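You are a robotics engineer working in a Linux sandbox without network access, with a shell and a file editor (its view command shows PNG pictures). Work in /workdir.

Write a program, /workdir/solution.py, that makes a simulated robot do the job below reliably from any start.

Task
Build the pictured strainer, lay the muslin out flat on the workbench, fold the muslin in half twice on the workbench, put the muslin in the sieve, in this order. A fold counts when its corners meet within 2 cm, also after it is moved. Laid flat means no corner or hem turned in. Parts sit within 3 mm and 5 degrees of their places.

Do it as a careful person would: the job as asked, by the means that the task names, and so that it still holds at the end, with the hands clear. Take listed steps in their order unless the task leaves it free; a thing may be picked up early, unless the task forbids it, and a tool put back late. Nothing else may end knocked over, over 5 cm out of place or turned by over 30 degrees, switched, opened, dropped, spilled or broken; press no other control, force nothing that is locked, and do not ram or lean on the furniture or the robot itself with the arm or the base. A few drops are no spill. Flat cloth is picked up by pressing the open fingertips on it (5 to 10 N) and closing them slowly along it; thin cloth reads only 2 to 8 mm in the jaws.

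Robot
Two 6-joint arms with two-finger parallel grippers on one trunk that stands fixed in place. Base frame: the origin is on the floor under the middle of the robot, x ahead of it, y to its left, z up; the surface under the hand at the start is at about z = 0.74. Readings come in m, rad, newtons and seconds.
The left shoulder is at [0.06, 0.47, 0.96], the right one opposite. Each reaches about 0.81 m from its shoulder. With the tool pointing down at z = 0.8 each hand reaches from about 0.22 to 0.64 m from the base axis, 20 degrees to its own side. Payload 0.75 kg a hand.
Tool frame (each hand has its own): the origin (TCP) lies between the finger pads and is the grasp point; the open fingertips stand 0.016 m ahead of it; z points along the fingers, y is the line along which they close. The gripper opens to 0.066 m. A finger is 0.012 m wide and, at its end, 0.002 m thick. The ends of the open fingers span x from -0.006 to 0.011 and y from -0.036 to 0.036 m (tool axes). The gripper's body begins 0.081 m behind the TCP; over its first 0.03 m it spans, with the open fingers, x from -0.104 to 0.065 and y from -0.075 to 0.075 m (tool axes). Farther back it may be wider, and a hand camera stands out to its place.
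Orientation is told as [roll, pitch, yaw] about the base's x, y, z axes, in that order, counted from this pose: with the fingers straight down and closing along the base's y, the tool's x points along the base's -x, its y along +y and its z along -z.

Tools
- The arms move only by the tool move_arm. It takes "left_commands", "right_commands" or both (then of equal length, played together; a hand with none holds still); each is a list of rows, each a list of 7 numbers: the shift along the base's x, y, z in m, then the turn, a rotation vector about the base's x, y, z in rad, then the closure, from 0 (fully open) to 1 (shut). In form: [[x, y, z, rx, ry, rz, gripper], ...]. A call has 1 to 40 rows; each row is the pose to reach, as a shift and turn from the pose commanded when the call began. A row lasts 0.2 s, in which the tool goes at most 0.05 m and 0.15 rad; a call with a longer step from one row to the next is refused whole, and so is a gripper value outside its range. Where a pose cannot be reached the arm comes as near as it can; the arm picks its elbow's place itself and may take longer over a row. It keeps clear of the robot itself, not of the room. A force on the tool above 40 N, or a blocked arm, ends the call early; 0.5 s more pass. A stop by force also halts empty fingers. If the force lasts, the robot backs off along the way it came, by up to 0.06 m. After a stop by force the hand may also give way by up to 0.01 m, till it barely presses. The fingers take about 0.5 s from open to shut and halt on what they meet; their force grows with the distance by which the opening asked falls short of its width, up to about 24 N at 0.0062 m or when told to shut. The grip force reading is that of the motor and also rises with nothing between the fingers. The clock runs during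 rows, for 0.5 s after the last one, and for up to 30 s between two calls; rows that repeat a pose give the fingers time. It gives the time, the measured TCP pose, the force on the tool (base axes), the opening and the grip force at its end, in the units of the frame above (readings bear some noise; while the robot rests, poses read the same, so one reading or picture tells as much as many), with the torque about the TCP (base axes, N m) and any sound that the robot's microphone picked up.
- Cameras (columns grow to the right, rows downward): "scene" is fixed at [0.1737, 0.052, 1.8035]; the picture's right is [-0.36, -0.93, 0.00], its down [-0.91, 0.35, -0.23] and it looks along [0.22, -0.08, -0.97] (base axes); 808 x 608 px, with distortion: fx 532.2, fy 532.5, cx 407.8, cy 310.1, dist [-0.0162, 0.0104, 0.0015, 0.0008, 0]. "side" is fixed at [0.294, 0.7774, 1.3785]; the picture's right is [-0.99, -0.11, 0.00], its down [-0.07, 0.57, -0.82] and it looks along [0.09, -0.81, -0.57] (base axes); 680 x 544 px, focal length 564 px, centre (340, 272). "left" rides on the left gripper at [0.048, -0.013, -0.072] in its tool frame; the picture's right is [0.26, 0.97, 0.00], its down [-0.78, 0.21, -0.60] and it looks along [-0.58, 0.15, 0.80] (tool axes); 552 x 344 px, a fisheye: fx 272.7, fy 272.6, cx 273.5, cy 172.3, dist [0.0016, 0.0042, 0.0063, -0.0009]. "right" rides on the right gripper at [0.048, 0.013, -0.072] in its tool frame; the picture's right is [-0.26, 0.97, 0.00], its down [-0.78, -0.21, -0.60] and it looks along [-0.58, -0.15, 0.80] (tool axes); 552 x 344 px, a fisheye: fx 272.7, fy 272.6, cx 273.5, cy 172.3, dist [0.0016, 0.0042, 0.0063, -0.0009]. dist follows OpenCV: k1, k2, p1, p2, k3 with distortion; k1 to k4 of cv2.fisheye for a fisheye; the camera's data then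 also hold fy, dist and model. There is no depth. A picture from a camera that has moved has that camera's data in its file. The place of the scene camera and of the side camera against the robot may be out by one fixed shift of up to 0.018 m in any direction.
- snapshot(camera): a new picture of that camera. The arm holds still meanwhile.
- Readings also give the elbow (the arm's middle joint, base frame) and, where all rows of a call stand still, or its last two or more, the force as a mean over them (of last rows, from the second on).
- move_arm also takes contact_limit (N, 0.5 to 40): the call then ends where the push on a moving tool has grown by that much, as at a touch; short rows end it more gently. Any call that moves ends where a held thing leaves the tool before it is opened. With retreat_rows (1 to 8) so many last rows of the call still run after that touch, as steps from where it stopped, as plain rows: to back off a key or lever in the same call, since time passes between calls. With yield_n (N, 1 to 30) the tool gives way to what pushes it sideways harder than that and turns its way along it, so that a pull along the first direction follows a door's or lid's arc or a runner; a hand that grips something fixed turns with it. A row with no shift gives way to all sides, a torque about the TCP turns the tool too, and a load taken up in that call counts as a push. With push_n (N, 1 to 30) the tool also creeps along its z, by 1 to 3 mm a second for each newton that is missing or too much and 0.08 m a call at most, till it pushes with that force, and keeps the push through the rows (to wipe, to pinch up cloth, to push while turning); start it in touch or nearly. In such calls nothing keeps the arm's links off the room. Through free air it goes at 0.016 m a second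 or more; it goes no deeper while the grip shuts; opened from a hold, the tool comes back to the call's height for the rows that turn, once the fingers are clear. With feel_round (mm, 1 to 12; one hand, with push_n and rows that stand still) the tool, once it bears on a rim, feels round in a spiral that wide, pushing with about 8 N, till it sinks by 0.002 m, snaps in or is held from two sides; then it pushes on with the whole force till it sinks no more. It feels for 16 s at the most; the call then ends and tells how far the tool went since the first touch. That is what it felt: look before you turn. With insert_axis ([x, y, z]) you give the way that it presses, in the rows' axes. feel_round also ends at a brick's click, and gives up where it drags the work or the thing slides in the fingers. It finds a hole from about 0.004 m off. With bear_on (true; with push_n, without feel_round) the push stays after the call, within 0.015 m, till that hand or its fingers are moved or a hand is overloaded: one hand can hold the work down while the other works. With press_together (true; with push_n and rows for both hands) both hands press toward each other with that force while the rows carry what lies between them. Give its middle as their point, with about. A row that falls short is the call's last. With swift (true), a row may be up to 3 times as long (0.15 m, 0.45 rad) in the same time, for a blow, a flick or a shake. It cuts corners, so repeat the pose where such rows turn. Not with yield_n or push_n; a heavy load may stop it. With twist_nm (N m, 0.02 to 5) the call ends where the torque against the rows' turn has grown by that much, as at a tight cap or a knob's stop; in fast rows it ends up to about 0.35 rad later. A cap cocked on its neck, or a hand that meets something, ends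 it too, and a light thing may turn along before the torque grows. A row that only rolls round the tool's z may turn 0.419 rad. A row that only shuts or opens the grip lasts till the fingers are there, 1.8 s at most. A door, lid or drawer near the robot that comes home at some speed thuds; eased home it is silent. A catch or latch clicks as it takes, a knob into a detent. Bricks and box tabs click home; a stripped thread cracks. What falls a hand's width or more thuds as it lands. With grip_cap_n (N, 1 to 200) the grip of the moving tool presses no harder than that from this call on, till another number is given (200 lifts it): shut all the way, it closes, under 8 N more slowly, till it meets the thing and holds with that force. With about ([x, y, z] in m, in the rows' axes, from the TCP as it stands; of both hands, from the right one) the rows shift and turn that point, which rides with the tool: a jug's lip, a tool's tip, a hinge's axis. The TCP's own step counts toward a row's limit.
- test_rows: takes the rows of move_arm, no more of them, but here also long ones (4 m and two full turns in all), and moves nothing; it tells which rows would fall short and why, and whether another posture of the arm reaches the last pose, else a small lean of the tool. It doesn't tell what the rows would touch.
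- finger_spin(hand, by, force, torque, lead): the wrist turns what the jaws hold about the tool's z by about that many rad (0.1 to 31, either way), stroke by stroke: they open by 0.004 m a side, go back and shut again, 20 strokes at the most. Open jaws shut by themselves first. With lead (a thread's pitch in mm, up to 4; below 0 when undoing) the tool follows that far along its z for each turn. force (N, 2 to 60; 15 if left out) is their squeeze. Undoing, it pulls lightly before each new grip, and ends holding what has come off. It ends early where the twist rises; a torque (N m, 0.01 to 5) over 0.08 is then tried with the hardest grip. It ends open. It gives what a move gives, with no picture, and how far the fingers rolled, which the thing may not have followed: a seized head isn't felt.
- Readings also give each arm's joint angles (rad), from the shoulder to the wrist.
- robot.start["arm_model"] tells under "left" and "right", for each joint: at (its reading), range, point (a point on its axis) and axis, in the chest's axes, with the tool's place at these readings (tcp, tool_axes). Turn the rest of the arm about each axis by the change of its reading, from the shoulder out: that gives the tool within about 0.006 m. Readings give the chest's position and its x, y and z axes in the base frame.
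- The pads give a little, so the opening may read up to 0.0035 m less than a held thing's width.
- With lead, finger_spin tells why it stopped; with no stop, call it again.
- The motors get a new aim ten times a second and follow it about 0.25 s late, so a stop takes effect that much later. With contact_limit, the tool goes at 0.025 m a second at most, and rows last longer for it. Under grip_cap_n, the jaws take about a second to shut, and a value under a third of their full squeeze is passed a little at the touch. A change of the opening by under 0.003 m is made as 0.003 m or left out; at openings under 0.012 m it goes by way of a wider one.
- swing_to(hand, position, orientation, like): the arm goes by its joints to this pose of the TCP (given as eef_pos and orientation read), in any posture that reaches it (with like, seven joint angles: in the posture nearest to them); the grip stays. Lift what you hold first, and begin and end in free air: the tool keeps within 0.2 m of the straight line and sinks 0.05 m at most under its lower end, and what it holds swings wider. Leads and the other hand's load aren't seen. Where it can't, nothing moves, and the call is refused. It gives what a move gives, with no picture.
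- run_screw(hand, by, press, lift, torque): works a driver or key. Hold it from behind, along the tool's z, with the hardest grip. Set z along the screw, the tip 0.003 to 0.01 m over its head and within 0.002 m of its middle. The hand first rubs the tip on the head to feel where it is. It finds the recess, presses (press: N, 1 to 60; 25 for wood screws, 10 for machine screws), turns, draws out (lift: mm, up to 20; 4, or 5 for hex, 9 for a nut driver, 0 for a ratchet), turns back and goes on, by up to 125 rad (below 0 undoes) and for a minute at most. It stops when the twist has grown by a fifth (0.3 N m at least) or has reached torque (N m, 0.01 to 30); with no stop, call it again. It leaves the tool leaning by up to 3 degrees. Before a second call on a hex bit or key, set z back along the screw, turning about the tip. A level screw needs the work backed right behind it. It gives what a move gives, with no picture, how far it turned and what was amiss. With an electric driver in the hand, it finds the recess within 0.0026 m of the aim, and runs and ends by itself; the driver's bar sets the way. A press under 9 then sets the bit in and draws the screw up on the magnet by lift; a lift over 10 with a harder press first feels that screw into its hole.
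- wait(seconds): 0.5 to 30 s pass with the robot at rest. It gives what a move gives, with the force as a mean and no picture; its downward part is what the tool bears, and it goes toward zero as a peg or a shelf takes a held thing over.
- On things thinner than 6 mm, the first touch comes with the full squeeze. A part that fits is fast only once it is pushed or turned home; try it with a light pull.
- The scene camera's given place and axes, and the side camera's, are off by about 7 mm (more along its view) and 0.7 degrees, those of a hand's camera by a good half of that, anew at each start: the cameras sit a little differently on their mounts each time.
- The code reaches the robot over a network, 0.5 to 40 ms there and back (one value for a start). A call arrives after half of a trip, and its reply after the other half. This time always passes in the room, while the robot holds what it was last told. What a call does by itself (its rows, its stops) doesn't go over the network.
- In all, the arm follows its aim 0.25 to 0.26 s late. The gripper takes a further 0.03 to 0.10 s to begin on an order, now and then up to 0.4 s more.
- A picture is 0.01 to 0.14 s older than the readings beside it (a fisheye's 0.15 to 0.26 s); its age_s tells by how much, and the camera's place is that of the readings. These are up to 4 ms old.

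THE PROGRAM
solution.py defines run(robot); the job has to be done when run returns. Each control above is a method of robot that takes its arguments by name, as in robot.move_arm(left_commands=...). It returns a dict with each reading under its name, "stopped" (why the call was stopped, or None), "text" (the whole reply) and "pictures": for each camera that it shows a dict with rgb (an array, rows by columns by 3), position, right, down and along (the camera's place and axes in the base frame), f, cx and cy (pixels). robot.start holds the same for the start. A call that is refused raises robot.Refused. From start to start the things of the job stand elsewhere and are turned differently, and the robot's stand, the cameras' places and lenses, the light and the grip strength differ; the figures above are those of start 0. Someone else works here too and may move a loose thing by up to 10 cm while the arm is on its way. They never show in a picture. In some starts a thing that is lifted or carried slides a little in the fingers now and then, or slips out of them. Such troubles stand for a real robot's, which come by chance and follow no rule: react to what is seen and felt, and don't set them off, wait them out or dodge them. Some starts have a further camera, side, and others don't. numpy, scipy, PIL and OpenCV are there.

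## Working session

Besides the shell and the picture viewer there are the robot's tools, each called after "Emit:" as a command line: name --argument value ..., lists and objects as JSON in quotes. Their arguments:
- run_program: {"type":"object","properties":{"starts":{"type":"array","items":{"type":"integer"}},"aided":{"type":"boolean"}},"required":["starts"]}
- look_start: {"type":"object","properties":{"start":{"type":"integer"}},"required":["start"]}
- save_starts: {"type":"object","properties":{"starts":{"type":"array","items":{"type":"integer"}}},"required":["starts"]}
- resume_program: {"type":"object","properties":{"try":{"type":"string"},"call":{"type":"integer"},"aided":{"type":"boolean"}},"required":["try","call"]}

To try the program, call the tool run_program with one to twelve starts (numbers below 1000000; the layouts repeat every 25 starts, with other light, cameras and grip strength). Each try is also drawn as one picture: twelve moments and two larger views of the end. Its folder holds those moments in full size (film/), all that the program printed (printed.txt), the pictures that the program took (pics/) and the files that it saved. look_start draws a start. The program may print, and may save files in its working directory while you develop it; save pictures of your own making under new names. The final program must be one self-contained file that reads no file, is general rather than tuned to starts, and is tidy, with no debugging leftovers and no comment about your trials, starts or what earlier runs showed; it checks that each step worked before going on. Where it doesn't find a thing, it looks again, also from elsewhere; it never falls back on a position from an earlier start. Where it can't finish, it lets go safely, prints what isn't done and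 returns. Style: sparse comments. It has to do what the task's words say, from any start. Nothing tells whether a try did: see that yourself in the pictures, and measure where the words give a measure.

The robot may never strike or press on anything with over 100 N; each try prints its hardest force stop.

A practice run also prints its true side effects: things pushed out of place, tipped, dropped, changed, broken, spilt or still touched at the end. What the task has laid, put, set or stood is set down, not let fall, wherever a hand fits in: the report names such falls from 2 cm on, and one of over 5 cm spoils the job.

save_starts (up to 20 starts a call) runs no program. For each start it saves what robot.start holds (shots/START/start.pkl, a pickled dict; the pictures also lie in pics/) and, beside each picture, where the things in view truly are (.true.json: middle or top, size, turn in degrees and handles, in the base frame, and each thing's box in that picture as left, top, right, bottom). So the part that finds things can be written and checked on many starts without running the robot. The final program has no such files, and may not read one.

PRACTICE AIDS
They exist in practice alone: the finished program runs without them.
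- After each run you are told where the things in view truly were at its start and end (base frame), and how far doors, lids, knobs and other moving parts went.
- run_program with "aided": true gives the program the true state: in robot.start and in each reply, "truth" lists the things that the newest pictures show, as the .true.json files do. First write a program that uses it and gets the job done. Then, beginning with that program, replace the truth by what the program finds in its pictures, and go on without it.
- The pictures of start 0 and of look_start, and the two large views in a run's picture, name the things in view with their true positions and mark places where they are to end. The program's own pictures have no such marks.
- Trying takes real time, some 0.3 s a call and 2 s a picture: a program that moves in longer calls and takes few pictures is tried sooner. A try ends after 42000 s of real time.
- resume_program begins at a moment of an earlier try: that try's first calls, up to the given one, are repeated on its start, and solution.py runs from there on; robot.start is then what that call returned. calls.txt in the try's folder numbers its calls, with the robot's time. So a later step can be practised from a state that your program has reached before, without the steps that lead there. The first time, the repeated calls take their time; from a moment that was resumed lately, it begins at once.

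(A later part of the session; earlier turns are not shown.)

```bash
cd /workdir && cat src/base.py src/arm.py
```

```text
import copy
import re

import cv2
import numpy as np
from scipy import ndimage, optimize
from scipy.spatial.transform import Rotation

BENCH = 0.74
TIP = 0.016
GAPE = 0.066
UP = np.array([0.0, 0.0, 1.0])
DOWN = np.diag([-1.0, 1.0, -1.0])


class Failure(Exception):
    pass


def unit(v):
    v = np.asarray(v, float)
    return v / np.maximum(np.linalg.norm(v, axis=-1, keepdims=True), 1e-12)


def norm(v):
    return np.linalg.norm(v, axis=-1)


def rot(v):
    return Rotation.from_rotvec(v).as_matrix()


def rotvec(R):
    return Rotation.from_matrix(R).as_rotvec()


def rotz(a):
    return rot([0.0, 0.0, a])


def wrap(a, period=2 * np.pi):
    return (a + period / 2) % period - period / 2


def heading(v):
    return np.arctan2(v[1], v[0])


def toward(a):
    return np.array([np.cos(a), np.sin(a)])


def at(xy, z):
    xy = np.asarray(xy, float)
    return np.concatenate([xy[..., :2], np.broadcast_to(z, xy.shape[:-1])[..., None]], -1)


def frame(R, p):
    T = np.eye(4)
    T[:3, :3], T[:3, 3] = R, p
    return T


def apply(T, points):
    return np.asarray(points, float) @ T[:3, :3].T + T[:3, 3]


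inv = np.linalg.inv


class View:
    """A picture with its lens and its camera's pose."""

    def __init__(self, data):
        self.rgb = np.ascontiguousarray(data['rgb'])
        self.h, self.w = self.rgb.shape[:2]
        axes = np.array([data['right'], data['down'], data['along']], float).T
        self.pose = frame(Rotation.from_matrix(axes).as_matrix(), data['position'])
        self.f = np.array([data['f'], data.get('fy', data['f'])], float)
        self.c = np.array([data['cx'], data['cy']], float)
        self.fisheye = data.get('model') == 'fisheye'
        self.dist = np.asarray(data.get('dist', np.zeros(5)), float)

    @property
    def eye(self):
        return self.pose[:3, 3]

    def _bend(self, xy):
        k1, k2, p1, p2, k3 = self.dist
        x, y = xy[..., 0], xy[..., 1]
        r2 = np.minimum(x * x + y * y, 2.0)
        g = 1 + r2 * (k1 + r2 * (k2 + r2 * k3))
        return np.stack([x * g + 2 * p1 * x * y + p2 * (r2 + 2 * x * x),
                         y * g + p1 * (r2 + 2 * y * y) + 2 * p2 * x * y], -1)

    def _gain(self, angle):
        a, k = angle * angle, self.dist
        return 1 + a * (k[0] + a * (k[1] + a * (k[2] + a * k[3])))

    def lens(self, q):
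        if self.fisheye:
            r = np.maximum(np.hypot(q[..., 0], q[..., 1]), 1e-9)
            angle = np.minimum(np.arctan2(r, q[..., 2]), 1.6)
            xy = q[..., :2] * (angle * self._gain(angle) / r)[..., None]
        else:
            xy = self._bend(q[..., :2] / np.maximum(q[..., 2:], 1e-3))
        return xy * self.f + self.c

    def project(self, points):
        return self.lens((np.asarray(points, float) - self.eye) @ self.pose[:3, :3])

    def rays(self, pixels):
        seen = (np.asarray(pixels, float) - self.c) / self.f
        if self.fisheye:
            r = np.maximum(norm(seen), 1e-9)
            angle = r
            for _ in range(6):
                angle = r / self._gain(angle)
            q = np.concatenate([seen * (np.sin(angle) / r)[..., None], np.cos(angle)[..., None]], -1)
        else:
            xy = seen
            for _ in range(6):
                xy = xy + seen - self._bend(xy)
            q = unit(at(xy, 1.0))
        return q @ self.pose[:3, :3].T

    def ground(self, pixels, z):
        d = self.rays(pixels)
        return self.eye + d * ((z - self.eye[2]) / np.minimum(d[..., 2], -1e-3))[..., None]

    def inside(self, pixels, margin=2):
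        u, v = pixels[..., 0], pixels[..., 1]
        return (u > margin) & (v > margin) & (u < self.w - 1 - margin) & (v < self.h - 1 - margin)


def sample(image, pixels, border=cv2.BORDER_REPLICATE):
    """Bilinear values of an image at a 2-d array of pixels."""
    pixels = np.asarray(pixels, np.float32)
    return cv2.remap(image, pixels, None, cv2.INTER_LINEAR, borderMode=border)


class Plan:
    """A raster over a level plane; rows run along -x and columns along -y."""

    def __init__(self, low, high, step):
        self.high, self.step = np.asarray(high, float), step
        self.shape = tuple(np.round((self.high - low) / step).astype(int))

    def world(self, cells):
        return self.high - np.asarray(cells, float)[..., ::-1] * self.step

    def cell(self, xy):
        return ((self.high - np.asarray(xy, float)[..., :2]) / self.step)[..., ::-1]

    def grid(self):
        return self.world(np.stack(np.meshgrid(np.arange(self.shape[1]), np.arange(self.shape[0])), -1))

    def draw(self, view, z, image=None):
        image = view.rgb if image is None else image
        return sample(image, view.project(at(self.grid(), z)), cv2.BORDER_CONSTANT)


HAND = 0.2
UPPER, FORE, KINK = np.hypot(0.06, 0.3), 0.3, np.arctan2(0.06, 0.3)
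LOW = np.array([-2.9, -1.7, 0.45, -2.9, -1.7, -2.9])
HIGH = np.array([2.9, 1.19, 2.95, 2.9, 2.1, 2.9])
STICTION = np.array([3.0, 18.0, 7.0, 1.0, 4.0, 3.5]) * 1e-3
STIFFNESS = np.array([60.0, 150.0, 330.0, 30.0, 60.0, 30.0])
PAD = np.array([0.0025, 0.0, 0.0])


def spin(axis, a):
    c, s = np.cos(a), np.sin(a)
    return np.array([[c, 0, s], [0, 1, 0], [-s, 0, c]] if axis == 1 else [[c, -s, 0], [s, c, 0], [0, 0, 1]])


def between(A, B, t):
    return frame(rot(t * rotvec(B[:3, :3] @ A[:3, :3].T)) @ A[:3, :3], A[:3, 3] + t * (B[:3, 3] - A[:3, 3]))


def apart(A, B):
    return norm(B[:3, 3] - A[:3, 3]), norm(rotvec(B[:3, :3] @ A[:3, :3].T))


def shifted(T, d):
    return frame(T[:3, :3], T[:3, 3] + d)


class Arm:
    """One arm's kinematics and state. Poses are those of the pads' middle, with the joints' errors taken out."""

    def __init__(self, name, start):
        self.name, self.side = name, 1 if name == 'left' else -1
        self.shoulder = np.array(start['arm_model'][name]['point'][1]) + start['chest position']
        self.errors = np.zeros(6)
        self.read(start)
        self.aim, self.synced = self.told, False
        self.bias, self.stiction, self.drag = np.array([0, 0.005, 0.002, 0, 0.001, 0]), STICTION.copy(), np.zeros(6)
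        self.grip = float(np.clip(1 - self.width / GAPE, 0, 1))
        self.mount = self.nominal = inv(self.pose) @ View(start['pictures'][name]).pose

    def read(self, reply):
        n, s = self.name, -self.side
        self.told = told = frame(Rotation.from_euler('xyz', reply[n + '_orientation']).as_matrix() @ DOWN, reply[n + '_eef_pos'])
        joints = np.array(reply[n + '_joint angles'])[[0, 1, 3, 4, 5, 6]] * [s, 1, 1, s, 1, s]
        self.q = self.ik(shifted(told, told[:3, :3] @ PAD), joints)
        if np.abs(self.q - joints).max() > 0.02:
            self.q = joints
        self.force = np.array(reply[n + '_force'])
        self.width = reply[n + '_width']

    def chain(self, q):
        """Shoulder, elbow and wrist points, and the tool's pose."""
        R = spin(2, q[0]) @ spin(1, q[1])
        elbow = self.shoulder + R @ [0.06, 0.0, 0.3]
        R = R @ spin(1, q[2])
        wrist = elbow + FORE * R[:, 2]
        R = R @ spin(2, q[3]) @ spin(1, q[4]) @ spin(2, q[5])
        return np.array([self.shoulder, elbow, wrist]), frame(R, wrist + R @ (PAD + [0, 0, HAND]))

    def fk(self, q):
        return self.chain(q)[1]

    def ik(self, T, near=None):
        near = np.zeros(6) if near is None else near
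        w = apply(T, -PAD - [0, 0, HAND]) - self.shoulder
        bend = np.arccos(np.clip((w @ w - UPPER ** 2 - FORE ** 2) / (2 * UPPER * FORE), -1, 1))
        lift = np.arctan2(np.hypot(w[0], w[1]), w[2]) - np.arctan2(FORE * np.sin(bend), UPPER + FORE * np.cos(bend))
        M = (spin(2, heading(w)) @ spin(1, lift + bend)).T @ T[:3, :3]
        pitch, roll = np.arccos(np.clip(M[2, 2], -1, 1)), np.arctan2(M[1, 2], M[0, 2])
        if abs(wrap(roll - near[3])) > np.pi / 2:
            pitch, roll = -pitch, roll + np.pi
        roll = near[3] + wrap(roll - near[3])
        twist = heading(((spin(2, roll) @ spin(1, pitch)).T @ M)[:, 0])
        return np.array([heading(w), lift - KINK, bend + KINK, roll, pitch, near[5] + wrap(twist - near[5])])

    def reaches(self, T, margin=0.0):
        q = self.ik(T) - self.errors
        return bool(np.all(q > LOW + margin) and np.all(q < HIGH - margin) and (q[4] > 0.3 or abs(np.sin(q[3]) * np.sin(q[4])) < 0.04))

    def awkward(self, R, p):
        """A cost for each of many poses: infinite out of range, and growing as the wrist straightens out of the arm's plane."""
        w = p - R @ (PAD + [0, 0, HAND]) - self.shoulder
        bend = np.arccos(np.clip((norm(w) ** 2 - UPPER ** 2 - FORE ** 2) / (2 * UPPER * FORE), -1, 1))
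        lift = np.arctan2(norm(w[:, :2]), w[:, 2]) - np.arctan2(FORE * np.sin(bend), UPPER + FORE * np.cos(bend))
        out = at(unit(w[:, :2]), 0.0)
        forearm = np.sin(lift + bend)[:, None] * out + np.cos(lift + bend)[:, None] * UP
        across = np.cross(UP, out)
        aside, under, along = (np.sum(R[:, :, 2] * axis, -1) for axis in (across, np.cross(across, forearm), forearm))
        pitch, roll = np.arccos(np.clip(along, -1, 1)), np.abs(np.arctan2(aside, under))
        fine = (lift - KINK - self.errors[1] < HIGH[1]) & (pitch < HIGH[4] - 0.1) & (((pitch > 0.38) & (roll < 1.45)) | (np.abs(aside) < 0.012))
        return np.where(fine, np.maximum(0.6 - pitch, 0) + 0.3 * np.maximum(roll - 0.8, 0), np.inf)

    @property
    def pose(self):
        return self.fk(self.q + self.errors)

    @property
    def p(self):
        return self.pose[:3, 3]

    @property
    def tip(self):
        return apply(self.pose, [0, 0, TIP])

    def sag(self, q):
        """How far the command must lead the joints against gravity."""
        joints, T = self.chain(q)
        out = np.hypot(*(np.vstack([joints, T[:3, 3]]) - self.shoulder)[:, :2].T)
        hand = 0.65 * out[2] + 0.35 * out[3]
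        return -np.array([0, 0.032 * out[1] + 0.013 * out[2] + 0.04 * hand, 0.006 * out[2] + 0.018 * hand - 0.024 * out[1], 0, 0, 0])

    def strain(self, q, force):
        """How far the command must lead the joints for the hand to push with a force."""
        torque = np.array([(self.fk(q + d) - self.fk(q))[:3, 3] @ force for d in np.eye(6) * 1e-6]) / 1e-6
        return torque / STIFFNESS

    def guess_aim(self, stuck):
        """After a stop or a row that fell short, the commanded pose can only be guessed from the joints."""
        C = self.fk(self.q + self.sag(self.q) + self.bias + stuck * self.stiction * self.drag)
        self.aim, self.synced = shifted(C, -C[:3, :3] @ PAD), False

    def commands(self, poses, forces=None):
        """What to command so that the hand passes through these poses; also the joints' last goals and directions."""
        q, drag, out = self.q, np.zeros(6), []
        lead = self.ik(shifted(self.aim, self.aim[:3, :3] @ PAD), q) - q - self.sag(q) - self.bias
        lead = np.clip(lead, -self.stiction, self.stiction)
        for k, T in enumerate(poses):
            goal = self.ik(T, q + self.errors) - self.errors
            ahead = goal if forces is None else self.ik(shifted(T, 0.002 * unit(forces[k] - 1e-6 * UP)), q + self.errors) - self.errors
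            drag, q = np.where(np.abs(ahead - q) > 0.001, np.sign(ahead - q), drag), np.where(np.abs(goal - q) > 0.001, goal, q)
            c = q + self.sag(q) + self.bias + np.where(drag == 0, lead, self.stiction * drag)
            C = self.fk(c if forces is None else c + self.strain(q, forces[k]))
            out.append(shifted(C, -C[:3, :3] @ PAD))
        return out, q, drag

    def learn(self, start, goal, drag, gain):
        """Updates the friction model from where the joints came to rest in free air."""
        miss = gain * np.clip(goal - self.q, -0.6 * STICTION - 0.002, 0.6 * STICTION + 0.002) * (drag != 0)
        turned = (drag * self.drag < 0) * np.where(np.abs(goal - start) < 0.06, 0.5, 0.3)
        self.stiction = np.clip(self.stiction + turned * drag * miss, 0.4 * STICTION, 1.7 * STICTION)
        self.bias = np.clip(self.bias + (1 - turned) * miss, -0.01 - STICTION, 0.01 + STICTION)

    def bearing(self, p):
        return heading(np.asarray(p)[:2] - self.shoulder[:2])

    def hold(self, tip, yaw=None, lean=0.0, most=1.3):
        """Pose with the fingertips at a point and the closing line level, leaning out no more than the reach needs."""
        yaw = self.bearing(tip) if yaw is None else yaw
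        out = 1.0 if abs(wrap(yaw - self.bearing(tip))) <= np.pi / 2 else -1.0
        for a in np.arange(lean, max(most, lean) + 0.001, 0.03):
            R = spin(2, yaw) @ spin(1, -out * a) @ DOWN
            T = frame(R, tip - TIP * R[:, 2])
            if self.reaches(T):
                break
        return T

    def body(self, q):
        """Balls that cover the arm and hand: middles and radii."""
        joints, T = self.chain(q)
        t = np.linspace(0, 1, 7)[:, None]
        hand = [[0, 0, 0], [0, 0, -0.05], [0, 0, -0.1], [0, 0, -0.15], [-0.08, 0, -0.1], [0.05, 0, -0.085],
                [0, 0.055, -0.1], [0, -0.055, -0.1]]
        balls = np.vstack([joints[0] + t * (joints[1] - joints[0]), joints[1] + t * (joints[2] - joints[1]), apply(T, hand)])
        return balls, np.array([0.06] * 7 + [0.045] * 7 + [0.02, 0.04, 0.055, 0.05, 0.04, 0.025, 0.03, 0.03])

    def hides(self, eye, points, q=None):
        """Which points the arm hides from an eye."""
        balls, radii = self.body(self.q + self.errors if q is None else q)
        ray = np.asarray(points) - eye
        t = np.clip((balls - eye) @ ray.T / np.sum(ray * ray, -1), 0, 1)
        return np.any(norm(eye + t[..., None] * ray - balls[:, None]) < radii[:, None], 0)


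class Rig:
    """Moves the arms and takes pictures."""

    def __init__(self, robot):
        self.robot = robot
        self.left, self.right = self.arms = Arm('left', robot.start), Arm('right', robot.start)
        self.scene_pose, self.halted = None, False

    def other(self, arm):
        return self.left if arm is self.right else self.right

    def take(self, reply):
        for arm in self.arms:
            arm.read(reply)
        return reply

    def play(self, plans, grips=None, forces=None, gain=0.8, **options):
        """Plays one pose a row for each arm in plans; grips and forces give its closures and pushes by row."""
        grips, forces = grips or {}, forces or {}
        aims = {arm: arm.commands(poses, forces.get(arm)) for arm, poses in plans.items()}
        starts = {arm: arm.q for arm in plans}
        reply = self.send({arm: list(zip(aims[arm][0], grips.get(arm, [arm.grip] * len(plans[arm])))) for arm in plans}, **options)
        for arm, (_, goal, drag) in aims.items():
            free = gain and arm not in forces and not self.halted
            if free and arm.synced:
                arm.learn(starts[arm], goal, drag, gain)
            arm.drag = np.where(drag == 0, arm.drag, drag)
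            if free and not arm.synced and np.all(drag[:3] != 0):
                arm.guess_aim(1.0)
        return reply

    def send(self, rows, dogged=False, swift=False):
        """Commands rows of pose and closure. It goes on after a row that falls short, and when dogged after a stop too."""
        done, count, mishaps = 0, len(next(iter(rows.values()))), 0
        while done < count:
            part, owners = {arm: [(arm.aim, arm.grip)] for arm in rows}, []
            for i in range(done, count):
                steps = [apart(part[arm][-1][0], rows[arm][i][0]) for arm in rows]
                n = int(np.ceil(max(max(d / 0.049, w / 0.147, 1e-3) for d, w in steps) / (3 if swift else 1)))
                if len(owners) + n > 40:
                    break
                for arm, way in part.items():
                    way += [(between(way[-1][0], rows[arm][i][0], j / n), rows[arm][i][1]) for j in range(1, n + 1)]
                owners += [i] * n
            commands = {arm.name + '_commands': [[*map(float, (T - arm.aim)[:3, 3]), *map(float, rotvec(T[:3, :3] @ arm.aim[:3, :3].T)),
                                                  float(grip)] for T, grip in way[1:]] for arm, way in part.items()}
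            reply = self.take(self.robot.move_arm(**commands, **({'swift': True} if swift else {})))
            short = [arm for arm in rows if arm.name + ' hand out of reach' in reply['text']]
            self.halted = bool(reply['stopped'] or short)
            row = self.halted and re.search(r'row (\d+)', reply['stopped'] or reply['text'].split('out of reach')[1])
            last = min(int(row[1]), len(owners)) if row else len(owners)
            for arm, way in part.items():
                arm.aim, arm.grip = way[last]
                if reply['stopped'] or arm in short:
                    arm.guess_aim(0.0 if reply['stopped'] else 0.5)
            done, mishaps = owners[last - 1] + 1, mishaps + self.halted
            if mishaps > 8 or (reply['stopped'] and not dogged):
                break
        return reply

    def swing(self, arm, T):
        """Goes to a pose by an absolute command, so that the commanded pose is known again."""
        aim = arm.commands([T])[0][0]
        q = arm.ik(T) * [-arm.side, 1, 1, -arm.side, 1, -arm.side]
        angles = Rotation.from_matrix(aim[:3, :3] @ DOWN).as_euler('xyz')
        self.take(self.robot.swing_to(hand=arm.name, position=aim[:3, 3].tolist(), orientation=angles.tolist(),
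                                      like=np.insert(q, 2, 0.0).tolist()))
        arm.aim, arm.synced = aim, True

    def press(self, goals, newtons, rows=3):
        """Pushes straight down with hands that bear on something at about these poses."""
        forces = -UP * np.linspace(0, newtons, rows + 1)[1:, None]
        return self.play({arm: [T] * rows for arm, T in goals.items()}, forces={arm: forces for arm in goals})

    def move(self, paths, step=0.04, grip=None, rest=0, **options):
        """Leads each arm in paths through its poses; the arms pass them together and ease into the last."""
        paths = {arm: [arm.pose, *poses] for arm, poses in paths.items()}
        count = len(next(iter(paths.values())))
        spans = [max(max(d / step, w / max(0.125, 3 * step - 0.02), 1e-6) for d, w in (apart(*p[i:i + 2]) for p in paths.values()))
                 for i in range(count - 1)]
        marks = np.r_[0, np.cumsum(spans)]
        ease = [e for e in (0.5, 0.12) if e < 0.7 * marks[-1] and e * step > 0.002]
        top = marks[-1] - (ease[0] if ease else 0)
        times = [*np.linspace(0, top, int(np.ceil(top)) + 1)[1:], *(marks[-1] - np.array([*ease[1:], 0] if ease else []))]
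        times += [marks[-1]] * rest
        index = np.clip(np.searchsorted(marks, times) - 1, 0, count - 2)
        plans = {arm: [between(p[i], p[i + 1], (t - marks[i]) / spans[i]) for i, t in zip(index, times)]
                 for arm, p in paths.items()}
        return self.play(plans, None if grip is None else {arm: [grip] * len(times) for arm in plans}, **options)

    def go(self, arm, *poses, **options):
        return self.move({arm: poses}, **options)

    def ease_down(self, arm, goal):
        """Comes down to a pose so that every joint arrives turning as it would on the further way down."""
        q = arm.ik(goal, arm.q)
        turn = arm.ik(shifted(goal, -0.012 * UP), q) - q
        turn += np.where(turn < -1e-4, -0.007, 0.007)
        return self.play({arm: [arm.fk(q - turn * t) for t in (1, 1, 1, 0.8, 0.6, 0.4, 0.25, 0.13, 0.05, 0)]}, gain=0.55)

    def settle(self, goals, within=0.001, tries=3):
        """Corrects what is left between the hands and their goals."""
        for _ in range(tries):
            off = {arm: [T] for arm, T in goals.items() if apart(arm.pose, T)[0] > within or apart(arm.pose, T)[1] > 12 * within}
            if not off:
                break
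            self.move(off)

    def jaws(self, widths, rows=1, **options):
        """Opens or shuts hands to these widths, evenly over so many rows."""
        ramps = {arm: np.linspace(arm.grip, np.clip(1 - w / GAPE, 0, 1), rows + 1)[1:] for arm, w in widths.items()}
        return self.send({arm: [(arm.aim, g) for g in ramp] for arm, ramp in ramps.items()}, **options)

    def wait(self, seconds):
        return self.take(self.robot.wait(seconds=seconds))

    def look(self, arm=None):
        """A picture from a hand's camera or the scene camera, with the camera's calibrated pose."""
        name = arm.name if arm else 'scene'
        view = View(self.robot.snapshot(camera=name)['pictures'][name])
        if arm:
            view.pose = arm.pose @ arm.mount
        elif self.scene_pose is not None:
            view.pose = self.scene_pose
        return view
```

```bash
cd /workdir && cat src/reach.py src/cloth.py src/job.py src/dev.py src/exp20.py src/exp18.py; cat mk.sh last.sh cl.sh
```

```text
# The hand as boxes in the tool's frame: fingers, knuckles, rail, both camera mounts and wrist.
HAND_BOXES = np.array([[[-0.011, -0.024, -0.025], [0.011, 0.024, -0.005]], [[-0.022, -0.05, -0.081], [0.022, 0.05, -0.03]],
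                       [[-0.037, -0.075, -0.115], [0.037, 0.075, -0.081]], [[0.0, -0.028, -0.1], [0.066, 0.028, -0.06]],
                       [[-0.108, -0.03, -0.14], [0.0, 0.03, -0.078]], [[-0.04, -0.045, -0.24], [0.04, 0.045, -0.115]]])
HAND_CORNERS = np.array([[box[i, 0], box[j, 1], box[k, 2]] for box in HAND_BOXES for i in (0, 1) for j in (0, 1) for k in (0, 1)])


def tilted(yaw, tilt):
    """Orientations with the fingers turned by yaw about the vertical and then swung out by the level vector tilt."""
    yaw, tilt = np.atleast_1d(yaw), np.atleast_2d(tilt)
    return rot(at(tilt[:, ::-1] * [1, -1], 0.0)) @ rot(yaw[:, None] * UP) @ DOWN


def yaw_and_tilt(T):
    tilt = unit(T[:2, 2]) * np.arccos(np.clip(-T[2, 2], -1, 1))
    return heading(DOWN @ tilted(0.0, tilt)[0].T @ -T[:3, 0]), tilt


def tip_of(T):
    return apply(T, [0, 0, TIP])


def rocked(T, e, angle):
    """T turned about its fingertips so that the finger on the side of e goes down."""
    R = rot(angle * np.cross(UP, e)) @ T[:3, :3]
    return frame(R, tip_of(T) - TIP * R[:, 2])


def span_at(height):
    """How far out from the shoulder the wrist gets at a height above it."""
    steep = HIGH[1] + KINK - 0.02
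    drop = UPPER * np.cos(steep) - height
    hanging = UPPER * np.sin(steep) + np.sqrt(np.maximum(FORE ** 2 - drop ** 2, 0))
    return np.where(drop > 0.04, hanging, np.sqrt(np.maximum(0.596 ** 2 - height ** 2, 0)))


def gap_to(T, points):
    local = apply(inv(T), points[norm(points - T[:3, 3]) < 0.3])[:, None]
    beyond = np.maximum(HAND_BOXES[:, 0] - local, local - HAND_BOXES[:, 1])
    return (norm(np.maximum(beyond, 0)) + np.minimum(beyond.max(-1), 0)).min(initial=1.0)


def clearance(T, points):
    """How far a hand stays from the bench, from the robot's own stand and from some points."""
    x, _, z = apply(T, HAND_CORNERS[8:]).T
    return min(gap_to(T, points), z.min() - BENCH + 0.004, np.maximum(x - 0.172, z - 0.89).min())


def forearms_gap(arms, poses):
    lines = [np.linspace(*arm.chain(arm.ik(T))[0][1:], 9) for arm, T in zip(arms, poses)]
    return min(gap_to(poses[0], lines[1]) - 0.04, gap_to(poses[1], lines[0]) - 0.04, norm(lines[0][:, None] - lines[1]).min() - 0.08)


def hand_gaps(first, second):
    """For all pairs of two hands' poses, the widest gap that a plane between them leaves."""
    line = second[0, :3, 3] - first[0, :3, 3]
    if norm(line[:2]) > 0.4:
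        return np.ones((len(first), len(second)))
    turn, rise = (a.ravel() for a in np.meshgrid(heading(line) + np.arange(-0.9, 1, 0.3), np.arange(-0.9, 1, 0.225)))
    normals = at((toward(turn) * np.cos(rise)).T, np.sin(rise))
    a, b = (np.float32((HAND_CORNERS @ T[:, :3, :3].transpose(0, 2, 1) + T[:, None, :3, 3]) @ normals.T) for T in (first, second))
    return (b.min(1)[None] - a.max(1)[:, None]).max(-1)


class Wish:
    """A place for the fingertips with the yaw and tilt that would suit best.

    With level the closing line stays level; work gives the poses that the hand will take there, which must be free too."""

    def __init__(self, tip, yaw, tilt, level=False, last=None, turns=(-1.2, 1.2), flip=False, work=lambda T: [T]):
        self.tip, self.yaw, self.tilt = tip, yaw, np.asarray(tilt, float)
        self.level, self.last, self.turns, self.flip, self.work = level, last, turns, flip, work


class Hands:
    """Leads the fingertips along paths, turning and leaning the hands as reach and obstacles demand."""

    def __init__(self, rig, obstacles):
        self.rig, self.obstacles = rig, obstacles

    def options(self, arm, wish):
        """Poses for a wish with their costs and shortfalls, the cheapest first."""
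        bearing, tilt = arm.bearing(wish.tip), wish.tilt
        yaw = np.clip(wish.yaw, bearing - 2.75, bearing + 2.75)
        step = 0.1 if wish.level else 0.2
        yaws = yaw + step * np.arange(round(wish.turns[0] / step), round(wish.turns[1] / step) + 1)
        yaws = np.r_[yaws, [bearing] * int(yaws[0] < bearing < yaws[-1]), *[yaws + a for a in (-np.pi, np.pi) if wish.flip]]
        yaws = yaws[np.abs(yaws - bearing) < 2.8]
        if wish.level:
            yaws, leans = (g.ravel() for g in np.meshgrid(yaws, np.arange(-0.95, 0.96, 0.05)))
            tilts = toward(yaws).T * leans[:, None]
        else:
            tilts = [lean * toward(bearing + np.arange(-1.2, 1.21, 0.2)).T for lean in np.arange(0.1, 1.7, 0.1)]
            tilts += [tilt + r * toward(np.arange(8) * np.pi / 4).T for r in (0.1, 0.25)]
            tilts = np.vstack([tilt, [0, 0], *tilts] + ([wish.last[1]] if wish.last else []))
            yaws, tilts = np.repeat(yaws, len(tilts)), np.tile(tilts, (len(yaws), 1))
        R = tilted(yaws, tilts)
        pads = wish.tip - TIP * R[:, :, 2] + 0.005 * np.abs(R[:, 2, :1]) * UP
        wrist = pads - R @ (PAD + [0, 0, HAND]) - arm.shoulder
        short = np.maximum(norm(wrist[:, :2]) - np.minimum(span_at(wrist[:, 2] - 0.035 * wish.level), span_at(wrist[:, 2]) - 0.012 * wish.level), 0)
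        pads -= short[:, None] * at(unit(wrist[:, :2]), 0.0)
        cost = np.abs(wrap(yaws - yaw, np.pi)) + 0.6 * (np.abs(yaws - yaw) > np.pi / 2) + norm(tilts - tilt) + 100 * short + arm.awkward(R, pads)
        if wish.last:
            cost += 0.5 * np.abs(yaws - wish.last[0]) + 0.7 * norm(tilts - wish.last[1])
        best = np.argsort(cost)[:400]
        poses = np.tile(np.eye(4), (len(best), 1, 1))
        poses[:, :3, :3], poses[:, :3, 3] = R[best], pads[best]
        return cost[best], poses, short[best]

    def stances(self, wishes, strict=False):
        """Poses for one or both hands that keep clear of things and of each other."""
        arms = self.rig.arms
        costs, poses, shorts = zip(*(self.options(arm, wishes[arm]) if arm in wishes else (np.zeros(1), arm.pose[None], np.zeros(1)) for arm in arms))
        gaps = hand_gaps(*poses)
        total, rooms = costs[0][:, None] + costs[1] + 200 * np.maximum(0.014 - gaps, 0), {}
        while True:
            pair = np.unravel_index(np.argmin(total), total.shape)
            chosen = [poses[0][pair[0]], poses[1][pair[1]]]
            if not np.isfinite(total[pair]):
                raise Failure('a place is out of reach')
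            fresh = [k for k, arm in enumerate(arms) if arm in wishes and (arm, pair[k]) not in rooms]
            for k in fresh:
                work = wishes[arms[k]].work(chosen[k])
                room = rooms[arms[k], pair[k]] = min(min(clearance(T, self.obstacles), float(arms[k].reaches(T))) for T in work)
                cost = 40 * max(0.012 - room, 0) + 300 * max(0.004 - room, 0) + 2 * (room <= 0) if arms[k].reaches(chosen[k]) else np.inf
                (total.T if k else total)[pair[k]] += cost
            if not fresh:
                if pair in rooms or len(rooms) > 900:
                    break
                rooms[pair] = forearms_gap(arms, chosen)
                total[pair] += 200 * max(0.012 - rooms[pair], 0)
        self.cost = total[pair]
        self.why = gaps[pair], [(shorts[k][pair[k]], rooms.get((arm, pair[k]))) for k, arm in enumerate(arms)]
        if strict and (gaps[pair] < 0.007 or any(shorts[k][pair[k]] > 0.003 or rooms.get((arm, pair[k]), 1) < 0.001 for k, arm in enumerate(arms))):
            raise Failure('a place is out of reach')
        return {arm: T for arm, T in zip(arms, chosen) if arm in wishes}

    def route(self, routes):
        """Each route lists places for the fingertips and ends in a pose; gives poses in which the hands turn evenly on the way."""
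        places = {arm: np.array([arm.tip, *way, tip_of(T)]) for arm, (way, T) in routes.items()}
        marks = np.r_[0, np.cumsum(np.max([norm(np.diff(p, axis=0)) for p in places.values()], 0) + 1e-6)]
        times = np.concatenate([[0]] + [np.linspace(a, b, int(np.ceil((b - a) / 0.04)) + 1)[1:] for a, b in zip(marks, marks[1:])])
        steps = [{arm: arm.pose for arm in routes}] + [{arm: T for arm, (_, T) in routes.items()}] * (len(times) - 1)

        def attitude(arm, T):
            yaw, tilt = yaw_and_tilt(T)
            return np.r_[arm.bearing(T[:3, 3]) + wrap(yaw - arm.bearing(T[:3, 3])), tilt]

        def swept(A, B):
            return [between(A, B, t) for t in (0, 0.35, 0.7)]

        def wish(arm, i, neighbour, careful):
            first, final, last = (attitude(arm, steps[k][arm]) for k in (0, -1, neighbour))
            now = first + np.clip(1.4 * times[i] / marks[-1] - 0.15, 0, 1) * (final - first)
            now += 0.6 * careful * (last - now)
            return Wish(np.array([np.interp(times[i], marks, c) for c in places[arm].T]), now[0], now[1:], last=(last[0], last[1:]),
                        work=lambda T: swept(T, steps[neighbour][arm]) if careful else [T])

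        inner = range(1, len(times) - 1)
        for i in inner:
            steps[i] = self.stances({arm: wish(arm, i, i - 1, False) for arm in routes})
        for side in (1, -1):
            for i in inner[::-side]:
                tight = {arm: min(clearance(T, self.obstacles) for T in swept(steps[i][arm], steps[i + side][arm])) < 0.002 for arm in routes}
                if any(tight.values()):
                    steps[i] = self.stances({arm: wish(arm, i, i + side, tight[arm]) for arm in routes})
        return {arm: [step[arm] for step in steps[1:]] for arm in routes}

    def travel(self, routes, step=0.04, **options):
        return self.rig.move(self.route(routes), step, **options)


SIDE = 0.272


def cross(a, b):
    return a[..., 0] * b[..., 1] - a[..., 1] * b[..., 0]


def turned(v, a):
    return v @ spin(2, a)[:2, :2].T


def creamy(view):
    """How much each pixel looks like the muslin rather than the bench, the wood or the robot."""
    a, b, light = tints(view).transpose(2, 0, 1)
    return ramp(a, 0.04, 0.18) * ramp(a - 0.5 * b, 0.44, 0.36) * ramp(light - 3 * b, -1.1, -0.7)


def green(view):
    return ramp(tints(view)[..., 0], 0.13, 0.07)


def largest(mask):
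    labels, n = ndimage.label(cv2.morphologyEx(mask.astype(np.uint8), cv2.MORPH_OPEN, np.ones((3, 3), np.uint8)))
    return ndimage.binary_fill_holes(labels == 1 + np.argmax(np.bincount(labels.ravel())[1:])) if n else None


class Corner:
    """A point of a silhouette, the direction into the cloth, the outline's turn there, and the slant at which to pinch it."""

    def __init__(self, p, inward, turn=np.pi / 2, slant=0.0):
        self.p, self.inward, self.turn, self.slant = p, inward, turn, slant

    def slanted(self, slant):
        return Corner(self.p, self.inward, self.turn, slant)


class Patch:
    """The muslin's silhouette, as an anticlockwise line of points a millimetre apart; free marks those beside bare bench."""

    def __init__(self, plan, mask, bare):
        self.plan, self.mask, self.bare, self.area = plan, np.float32(mask), np.float32(bare * ~mask), mask.sum() * plan.step ** 2
        self.middle = plan.world(np.argwhere(mask).mean(0)[::-1])
        rim = max(cv2.findContours(mask.astype(np.uint8), cv2.RETR_EXTERNAL, cv2.CHAIN_APPROX_NONE)[0], key=len)[:, 0]
        rim = ndimage.gaussian_filter1d(plan.world(rim), 1.5, axis=0, mode='wrap')
        rim = rim if cross(rim, np.roll(rim, -1, 0)).sum() > 0 else rim[::-1]
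        rim = np.vstack([rim, rim[:1]])
        run = np.r_[0, np.cumsum(norm(np.diff(rim, axis=0)))]
        self.rim = np.stack([np.interp(np.arange(0, run[-1], 0.001), run, rim[:, k]) for k in (0, 1)], -1)
        self.along = unit(np.roll(self.rim, -4, 0) - np.roll(self.rim, 4, 0))
        outside = self.rim + 0.005 * self.along[:, ::-1] * [1, -1]
        self.free = sample(self.bare, plan.cell(outside)[None], cv2.BORDER_CONSTANT)[0] > 0.5

    def corners(self, n=15, least=0.5):
        back, ahead = np.roll(self.rim, n, 0) - self.rim, np.roll(self.rim, -n, 0) - self.rim
        turn = np.arctan2(cross(-back, ahead), np.sum(-back * ahead, -1))
        peaks = np.flatnonzero((turn == ndimage.maximum_filter1d(turn, 2 * n - 5, mode='wrap')) & (turn > least))
        return [Corner(self.rim[i], unit(unit(back[i]) + unit(ahead[i])), turn[i]) for i in peaks]

    def edge(self, a, b, reach, trim=0.15):
        """The points of the outline that run along the middle of a line."""
        way = unit(b - a)
        share = (self.rim - a) @ way / norm(b - a)
        return self.rim[self.free & (np.abs(share - 0.5) < 0.5 - trim) & (np.abs(cross(way, self.rim - a)) < reach) & (self.along @ way > 0.8)]

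    def quad(self, first):
        """Where the four sides would meet if they ran on straight, anticlockwise from the corner that lies furthest one way."""
        box = cv2.boxPoints(cv2.minAreaRect(np.float32(self.rim * 1000))).astype(float) / 1000
        box = box if cross(box[1] - box[0], box[2] - box[1]) > 0 else box[::-1]
        box, lines = np.roll(box, -np.argmax(box @ first), 0), []
        for a, b in zip(box, np.roll(box, -1, 0)):
            points = self.edge(a, b, 0.05)
            fit = cv2.fitLine(np.float32((points if len(points) > 30 else np.array([a, b])) * 1000), cv2.DIST_L1, 0, 0.01, 0.01).ravel()
            lines.append((fit[2:].astype(float) / 1000, fit[:2].astype(float)))
        return np.array([p + d * cross(q - p, e) / cross(d, e) for (p, d), (q, e) in zip(lines, lines[-1:] + lines[:-1])])

    def square(self, first):
        """The square that the cloth would fill if it lay flat, anticlockwise from the corner that lies furthest one way."""
        rim, out = self.rim[::3], self.along[::3, ::-1] * [1, -1]

        def place(axis):
            s = rim @ axis
            ends = s.min() + SIDE / 2, s.max() - SIDE / 2
            middles = np.arange(min(ends) - 0.02, max(ends) + 0.02, 0.002)
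            beyond = np.abs(s - middles[:, None]) - SIDE / 2
            score = np.sum((np.abs(out @ axis) > 0.97) * np.exp(-(beyond / 0.004) ** 2) - (beyond > 0.007), 1)
            return score.max(), middles[np.argmax(score)] * axis

        angles = np.radians(np.arange(180))
        scores, middles = zip(*map(place, toward(angles).T))
        k = np.argmax(np.add(scores[:90], scores[90:]))
        middle, axes = middles[k] + middles[k + 90], SIDE / 2 * toward(angles[[k, k + 90]]).T

        def shape(x):
            return np.array([[1 + x[3], x[5] + x[2]], [x[5] - x[2], 1 + x[4]]]) @ axes

        def beyond(x):
            return (np.abs((rim - middle - x[:2]) @ inv(shape(x))).max(1) - 1) * SIDE / 2

        x, _ = solve(beyond, np.zeros(6), [0.01, 0.01, 0.05, 0.01, 0.01, 0.006], np.full(len(rim), 8e3), 0.005)
        box = middle + x[:2] + np.array([[1, 1], [-1, 1], [-1, -1], [1, -1]]) @ shape(x)
        return np.roll(box, -np.argmax(box @ first), 0)

    def align(self, box, reach, turn=1e-4, sides=(0, 1, 2, 3)):
        """A box moved so that some of its sides lie on the outline."""
        rows, misses, middle = [np.zeros(3)], [0.0], box.mean(0)
        for k in sides:
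            points, normal = self.edge(box[k], box[k - 3], reach, 0.07), turned(unit(box[k - 3] - box[k]), np.pi / 2)
            rows += [[*normal, cross(p - middle, normal)] for p in points]
            misses += list((points - box[k]) @ normal)
        x, rows = np.zeros(3), np.array(rows)
        for scale in (reach, 0.005):
            x, _ = solve(lambda x: rows @ x - misses, x, [reach / 2, reach / 2, turn], np.full(len(rows), 2e4), scale)
        return middle + x[:2] + turned(box - middle, x[2])

    def flaws(self, box, reach=SIDE / 2):
        """For each corner of a box, the side of a square as large as what the cloth lacks or has too much near it."""
        cells = np.stack(np.meshgrid(*[np.arange(-0.02, reach, 0.001)] * 2), -1)
        depth, out = cells.min(-1), []
        for k, p in enumerate(box):
            sides = box[[k - 1, k - 3]] - p
            filled, bare = (sample(layer, self.plan.cell(p + cells @ unit(sides))) for layer in (self.mask, self.bare))
            wrong = bare * (depth > 0.003 + 0.02 * cells.max(-1)) + filled * (depth < -0.005)
            out.append(0.001 * np.sqrt(np.sum(wrong * np.all(cells < norm(sides) / 2, -1))))
        return np.array(out)

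    def tip(self, p, inward):
        """The outermost point of the outline along a line through p."""
        return Corner(self.rim[np.argmin((self.rim - p) @ inward + 0.7 * np.abs(cross(inward, self.rim - p)))], inward)

    def tips(self, quad):
        return [self.tip(p, unit(unit(quad[k - 1] - p) + unit(quad[k - 3] - p))) for k, p in enumerate(quad)]

    def confirm(self, corner):
        """A corner from another picture, as this one has it if it shows it well."""
        seen = self.tip(corner.p, corner.inward)
        around = np.argmin(norm(self.rim - seen.p)) + np.arange(-5, 6)
        close = norm(seen.p - corner.p) < (0.012 if corner.turn == np.pi / 2 else 0.006)
        return seen if close and self.free[around % len(self.free)].mean() > 0.7 else corner


class Job:
    def __init__(self, robot):
        self.rig = Rig(robot)
        self.left, self.right = self.rig.arms
        self.stand = self.board = None

    def rest(self, arm):
        return frame(rotz(arm.side * 0.2) @ DOWN, [0.22, arm.side * 0.55, 1.1])

    def park(self, *arms):
        arms = [arm for arm in arms or self.rig.arms if apart(arm.pose, self.rest(arm))[0] > 0.03 or not arm.synced]
        paths = {arm: [shifted(arm.pose, max(1.0 - arm.p[2], 0) * UP), self.rest(arm)] for arm in arms if arm.synced or arm.p[2] < 0.97}
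        if paths:
            self.rig.move(paths, step=0.048)
        for arm in arms:
            if not arm.synced:
                self.rig.swing(arm, self.rest(arm))

    def calibrate(self):
        for _ in range(3):
            self.park()
            self.rig.scene_pose = None
            scene = self.rig.look()
            stand, seen = find_stand(scene)
            if seen < 0.45:
                continue
            survey = Survey(self.rig, scene, stand)
            for arm in self.rig.arms:
                good = survey.calibrate(arm)
                self.park(arm)
                if not good:
                    break
            else:
                self.stand, self.board = survey.part(0, survey.x), survey.part(1, survey.x)
                self.survey = survey
                return
        raise Failure('the drip stand was not found')

    def relocate(self):
        """Parks the hands and follows the stand and the board if they have been moved."""
        self.park()
        view = self.rig.look()
        near = locate(view, STAND_EDGES, flat(self.stand), BOARD, 0.009, 0.06)
        stand, seen = near if near[1] > 0.55 else max(near, find_stand(view), key=lambda fit: fit[1])
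        if seen > 0.4 and norm(apply(stand, STAND_EDGES.points) - apply(self.stand, STAND_EDGES.points)).max() > 0.003:
            self.stand = stand
        board, sure = locate(view, BOARD_EDGES, flat(self.board), BOARD, 0.009, 0.06)
        if sure < 0.5:
            board, sure = locate(view, BOARD_EDGES, flat(self.stand @ BOARD_FROM_STAND), BOARD, 0.03, 0.15)
        trace_build('relocate', seen, sure, (stand - self.stand)[:2, 3] * 1000, (board - self.board)[:2, 3] * 1000)
        if sure > 0.5 and apart(board, self.board)[0] > 0.003:
            self.board = board


import pickle, os
np.set_printoptions(linewidth=200, suppress=True, precision=4)
LOG=[]
KNOWN={}
def print(*a):
    with open('log.txt','a') as f: f.write(' '.join(str(x) for x in a)+'\n')
def note_truth(T):
    legs=[t for t in T if t['name']=='bamboo leg']
    if legs: KNOWN['legs']=legs
    KNOWN.update({t['name']:t for t in T[::-1]})
_look=Rig.look
def look(self,arm=None,tag=''):
    name=arm.name if arm else 'scene'
    r=self.robot.snapshot(camera=name);T=r.get('truth') or []
    if not KNOWN: note_truth(self.robot.start.get('truth') or [])
    note_truth(T)
    view=View(r['pictures'][name])
    if arm: view.pose=arm.pose@arm.mount
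    elif self.scene_pose is not None: view.pose=self.scene_pose
    import sys
    tag=tag or sys._getframe(1).f_code.co_name
    LOG.append(1);view.number=len(LOG);view.truth=T
    state={a.name:dict(pose=a.pose,q=a.q,errors=a.errors,mount=a.mount,width=a.width) for a in self.arms}
    pickle.dump((name,tag,dict(r['pictures'][name],pose=view.pose,state=state,calls=CALLS[0]),T),open('snap%03d.pkl'%len(LOG),'wb'))
    return view
Rig.look=look
def side(rig,tag=''):
    try: r=rig.robot.snapshot(camera='side')
    except rig.robot.Refused: return
    LOG.append(1);pickle.dump(('side',tag,r['pictures']['side'],r.get('truth') or []),open('snap%03d.pkl'%len(LOG),'wb'))
CALLS=[0]
_take=Rig.take
def take(self,reply):
    self.clock=reply['clock']
    import re,sys
    where=[]
    fr=sys._getframe(1)
    while fr: where.append(fr.f_code.co_name);fr=fr.f_back
    where='<'.join(w for w in where if w not in('send','play','move','go','travel','run','<module>'))[:28]
    if reply['stopped']: print('   STOP',round(reply['clock'],1),where,reply['stopped'][8:52])
    for m in re.findall(r'(\w+) hand out of reach[^(]*\(([^)]*)',reply['text']): print('   SHORT',round(reply['clock'],1),where,m[0],m[1][:30])
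    return _take(self,reply)
Rig.take=take
def save_state(job,name='state.pkl'):
    pickle.dump(dict(arms={a.name:(a.errors,a.mount,a.nominal) for a in job.rig.arms},scene=job.rig.scene_pose,stand=job.stand,board=job.board,known=KNOWN),open(name,'wb'))
def load_state(job,name):
    d=pickle.load(open(name,'rb'))
    for a in job.rig.arms: a.errors,a.mount,a.nominal=d['arms'][a.name]
    job.rig.scene_pose,job.stand,job.board=d['scene'],d['stand'],d['board'];KNOWN.update(d['known'])
def true_stand():
    s=KNOWN['drip stand'];return level([*s['centre'][:2],np.radians(s['yaw']+90)],BOARD)
def dev_leg(b,view,corner):
    if 'legs' not in KNOWN: return ''
    S=true_stand();want=np.array([corner[0]*.0875,corner[1]*.0875,SOCKET_FLOOR+LEG/2])
    d,t=min(((apply(inv(S),t['centre'])-want,t['tilt']) for t in KNOWN['legs']),key=lambda x:norm(x[0]))
    return 'TRUE',(d*1000).round(1),t
def dev_sieve(b,view):
    t=[t for t in view.truth if t['name']=='sieve' and 'centre' in t]
    if not t: return ''
    t=t[0];S=true_stand()
    return 'TRUE',(apply(inv(S),t['centre'])*1000).round(1),t['tilt'],wrap(t['yaw']-KNOWN['drip stand']['yaw'],90),t['foot_top_z']

def start_no():
    import re
    return int(re.search(r'start(\d+)',os.getcwd())[1])
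def quick(job):
    name=f'/workdir/states/{start_no()}.pkl'
    if os.path.exists(name): load_state(job,name);job.park()
    else: job.calibrate();save_state(job)
def mus():
    m=KNOWN['muslin'];return np.array(m['own_corners']),m.get('lies_open')
def true_corners(f):
    G=f.job.stand@inv(true_stand());c=apply(G,mus()[0]);c[:,2]=mus()[0][:,2];return c
def try_build(job):
    job.calibrate();save_state(job)
    b=Builder(job)
    try: b.legs();b.sieve()
    except Failure as e:
        print('FAIL',e);job.rig.jaws({a:0.06 for a in job.rig.arms});job.park()
    save_state(job,'built.pkl')
    print('end',job.rig.clock)
def mm(x): return np.round(np.asarray(x)*1000).astype(int)

import itertools
DEV=dict(tries=12,aside=0.05,out=0.004,force=9,rock={1:.0025,2:.0025,4:.0045},depth2=.021,track=[(.05,.048),(.1,.042),(.14,.032)])
def ordered(f,box):
    c=true_corners(f);ways=[np.roll(c[::d],k,0) for d in (1,-1) for k in range(4)]
    return min(ways,key=lambda x:np.sum(np.minimum(norm(x[:,:2]-box),.15)))
def dev_pinch(f,grasps):
    for arm in grasps: f.rig.look(arm,'pinched')
    c=true_corners(f)
    print('  pinch',*[f'{a.name[0]}{a.width*1000:.1f} t{np.sort(mm(norm(c-a.tip)))[0]} s{np.degrees(f.grips[a].skew):.0f}' for a,(T,e) in grasps.items()],'#',len(LOG))
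def dev_hang(f):
    f.rig.look(None,'hang');side(f.rig,'hang');c=true_corners(f)
    print('  hang',mm(np.sort(c[:,2])-BENCH))
def dev_state(f,patch,box,flaws):
    if patch.area<.5*SIDE**2: return print('state',round(f.rig.clock),mus()[1],'#',len(LOG))
    c=ordered(f,box);d=norm(c[:,:2]-box-.004*unit(box.mean(0)-box))
    print('state',round(f.rig.clock),mus()[1],*[f'{mm(x)}/{mm(y)}z{mm(p[2]-BENCH)}' for x,y,p in zip(flaws,d,c)],'at',mm(f.local(box[0])-f.local(f.home)),'#',len(LOG))
def dev_half(f,hem,flaws):
    side(f.rig,'half');c=true_corners(f);low=c[np.argsort(c[:,2])[:2]];low=low[np.argsort(-low[:,1])];o=f.local(f.home)
    print('  half',mm(flaws),'seen',mm(f.local(hem[:2])-o).ravel(),'off',mm(f.local(low[:,:2])-f.local(hem[:2])).ravel(),'#',len(LOG))
    DEV['low']=[int(np.argmin(norm(c-p))) for p in low]
def dev_tips(f,tag):
    f.rig.look(None,tag);c=true_corners(f);a,b=DEV.get('low',(0,1));d=(b-a)%4;c=c[[a,(a-d)%4,(b+d)%4,b]];loc=f.local(c[:,:2])
    if tag.endswith('1'): print(tag.upper(),round(f.rig.clock),'L',mm(loc[1]-loc[0]),'R',mm(loc[2]-loc[3]),'z',mm(c[:,2]-BENCH),'#',len(LOG))
    else: print(tag.upper(),round(f.rig.clock),mm(loc[0]-f.local(f.home if tag!='end' else f.job.stand[:2,3])),*mm(loc[1:]-loc[0]),'z',mm(c[:,2]-BENCH),'gap',mm(norm(loc[:,None]-loc).max()),mm(norm(c[:,None]-c).max()),'#',len(LOG))
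def trace_build(*a):
    with open('build.txt','a') as f: f.write(' '.join(str(x) for x in a)+'\n')
DEV_ASIDE=[0,0,0,0]
def resumed(robot,run='031'):
    old=pickle.load(open(f'/workdir/shots/{start_no()%25}/start.pkl','rb'))
    robot.start['pictures']=old['pictures']
    for k in old: robot.start.setdefault(k,old[k])
    job=Job(robot);load_state(job,f'/workdir/runs/{run}_start{start_no()}/built.pkl')
    f=Folder(job);job.rig.clock=0
    f.follow_strainer();f.home=f.choose_home();f.withdraw()
    return f
def measure(f,xy):
    arm=f.right;T=f.hands.stances({arm:f.wish(arm,xy,0.0)})[arm];f.visit({arm:shifted(T,0.03*UP)},grip=0.9);f.rig.go(arm,shifted(T,0.008*UP),step=0.015);z=[]
    for n in (5,15):
        f.rig.play({arm:[T]*3},forces={arm:[-0.7*n*UP,-n*UP,-n*UP]},dogged=True);z.append(round((arm.tip[2]-BENCH)*1000,1))
    f.rig.go(arm,shifted(T,0.03*UP),step=0.015,gain=0);return [float(x) for x in z]

def run(robot):
    f=resumed(robot);patch=f.see('strip',0.005);c=true_corners(f);left=np.argsort(-c[:,1]);a=min(left[:2],key=lambda k:c[k,2])
    DEV['low']=[int(a),int([k for k in left[2:] if (k-a)%2][0])];DEV['aside']=0.064
    try:
        f.second_fold(patch);f.withdraw();dev_tips(f,'fold2')
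        DEV['back']=1
        for arm,k,d in ((f.right,3,0.06),(f.right,1,0.1)):
            patch=f.see('packet',0.008);box=patch.quad(f.leftward-f.ahead);v=unit(box[k]-box[0])
            try: f.take_stack(arm,patch.tip(box[0]+d*v,turned(v,(2-k)*np.pi/2)))
            except Slip: print('SLIP',f.hands.why)
            f.withdraw(arm);dev_tips(f,'fold2')
        DEV['back']=0
        f.carry(f.see("packet",0.008));f.withdraw();dev_tips(f,'end')
    except Exception as e:
        import traceback;print('FAIL',repr(e),f.hands.why,[(x.name,x.lineno) for x in traceback.extract_tb(e.__traceback__)])

def run(robot):
    job=Job(robot);rig=job.rig
    job.calibrate();save_state(job)
    b=Builder(job)
    try: b.legs();b.sieve()
    except Failure as e:
        print('FAIL',e);return
    save_state(job,'built.pkl');print('built',round(rig.clock))
    cloth(job)
def cloth(job):
    f=Folder(job);rig=job.rig
    DEV['aside']=(0.05,0.035)[start_no()%2]
    print('home',mm(f.local(f.home)),'aside',DEV['aside'])
    try:
        f.make_room();f.withdraw()
        for k in range(2):
            try:
                f.first_fold(*f.flatten());f.withdraw();dev_tips(f,'fold1')
                f.second_fold(f.see('strip',0.005));f.withdraw();dev_tips(f,'fold2')
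                f.carry(f.see("packet",0.008));f.withdraw();dev_tips(f,'end');trace_build('  end', dev_sieve(None, rig.look()), [dev_leg(None, None, c)[1:] for c in CORNERS])
                return
            except Slip:
                print('SLIP');f.put_down();DEV['tries']=5
    except Exception as e:
        import traceback;print('FAIL',repr(e),f.hands.why,[(x.name,x.lineno) for x in traceback.extract_tb(e.__traceback__)])
#!/bin/bash
cd /workdir; cat src/base.py src/edges.py src/arm.py src/reach.py src/parts.py src/calib.py $(ls src/cloth.py 2>/dev/null) src/job.py $(ls src/build.py src/fold.py 2>/dev/null) "$@" > solution.py; python3 -m py_compile solution.py
#!/bin/bash
d=$(ls -dt /workdir/runs/* | head -1); echo $d $(date +%H:%M); cut -c1-170 $d/log.txt | sed -E 's/ +/ /g'
#!/bin/bash
r=$1; shift
for s in "$@"; do echo "== $s"; grep -vE "STOP|SHORT" /workdir/runs/${r}_start$s/log.txt | sed -E 's/np.int64//g; s/ +/ /g; s/\[ /[/g; s/ (l|r) w([0-9.]+) h[0-9]+//g; s/tip\[([0-9]+) [0-9]+\]/t\1/g; s/\[True, True\]//; s/ drag//; s/ # /#/; s/^ //' | tr '\n' ';' | sed 's/;state/\nS/g'; echo; done
```

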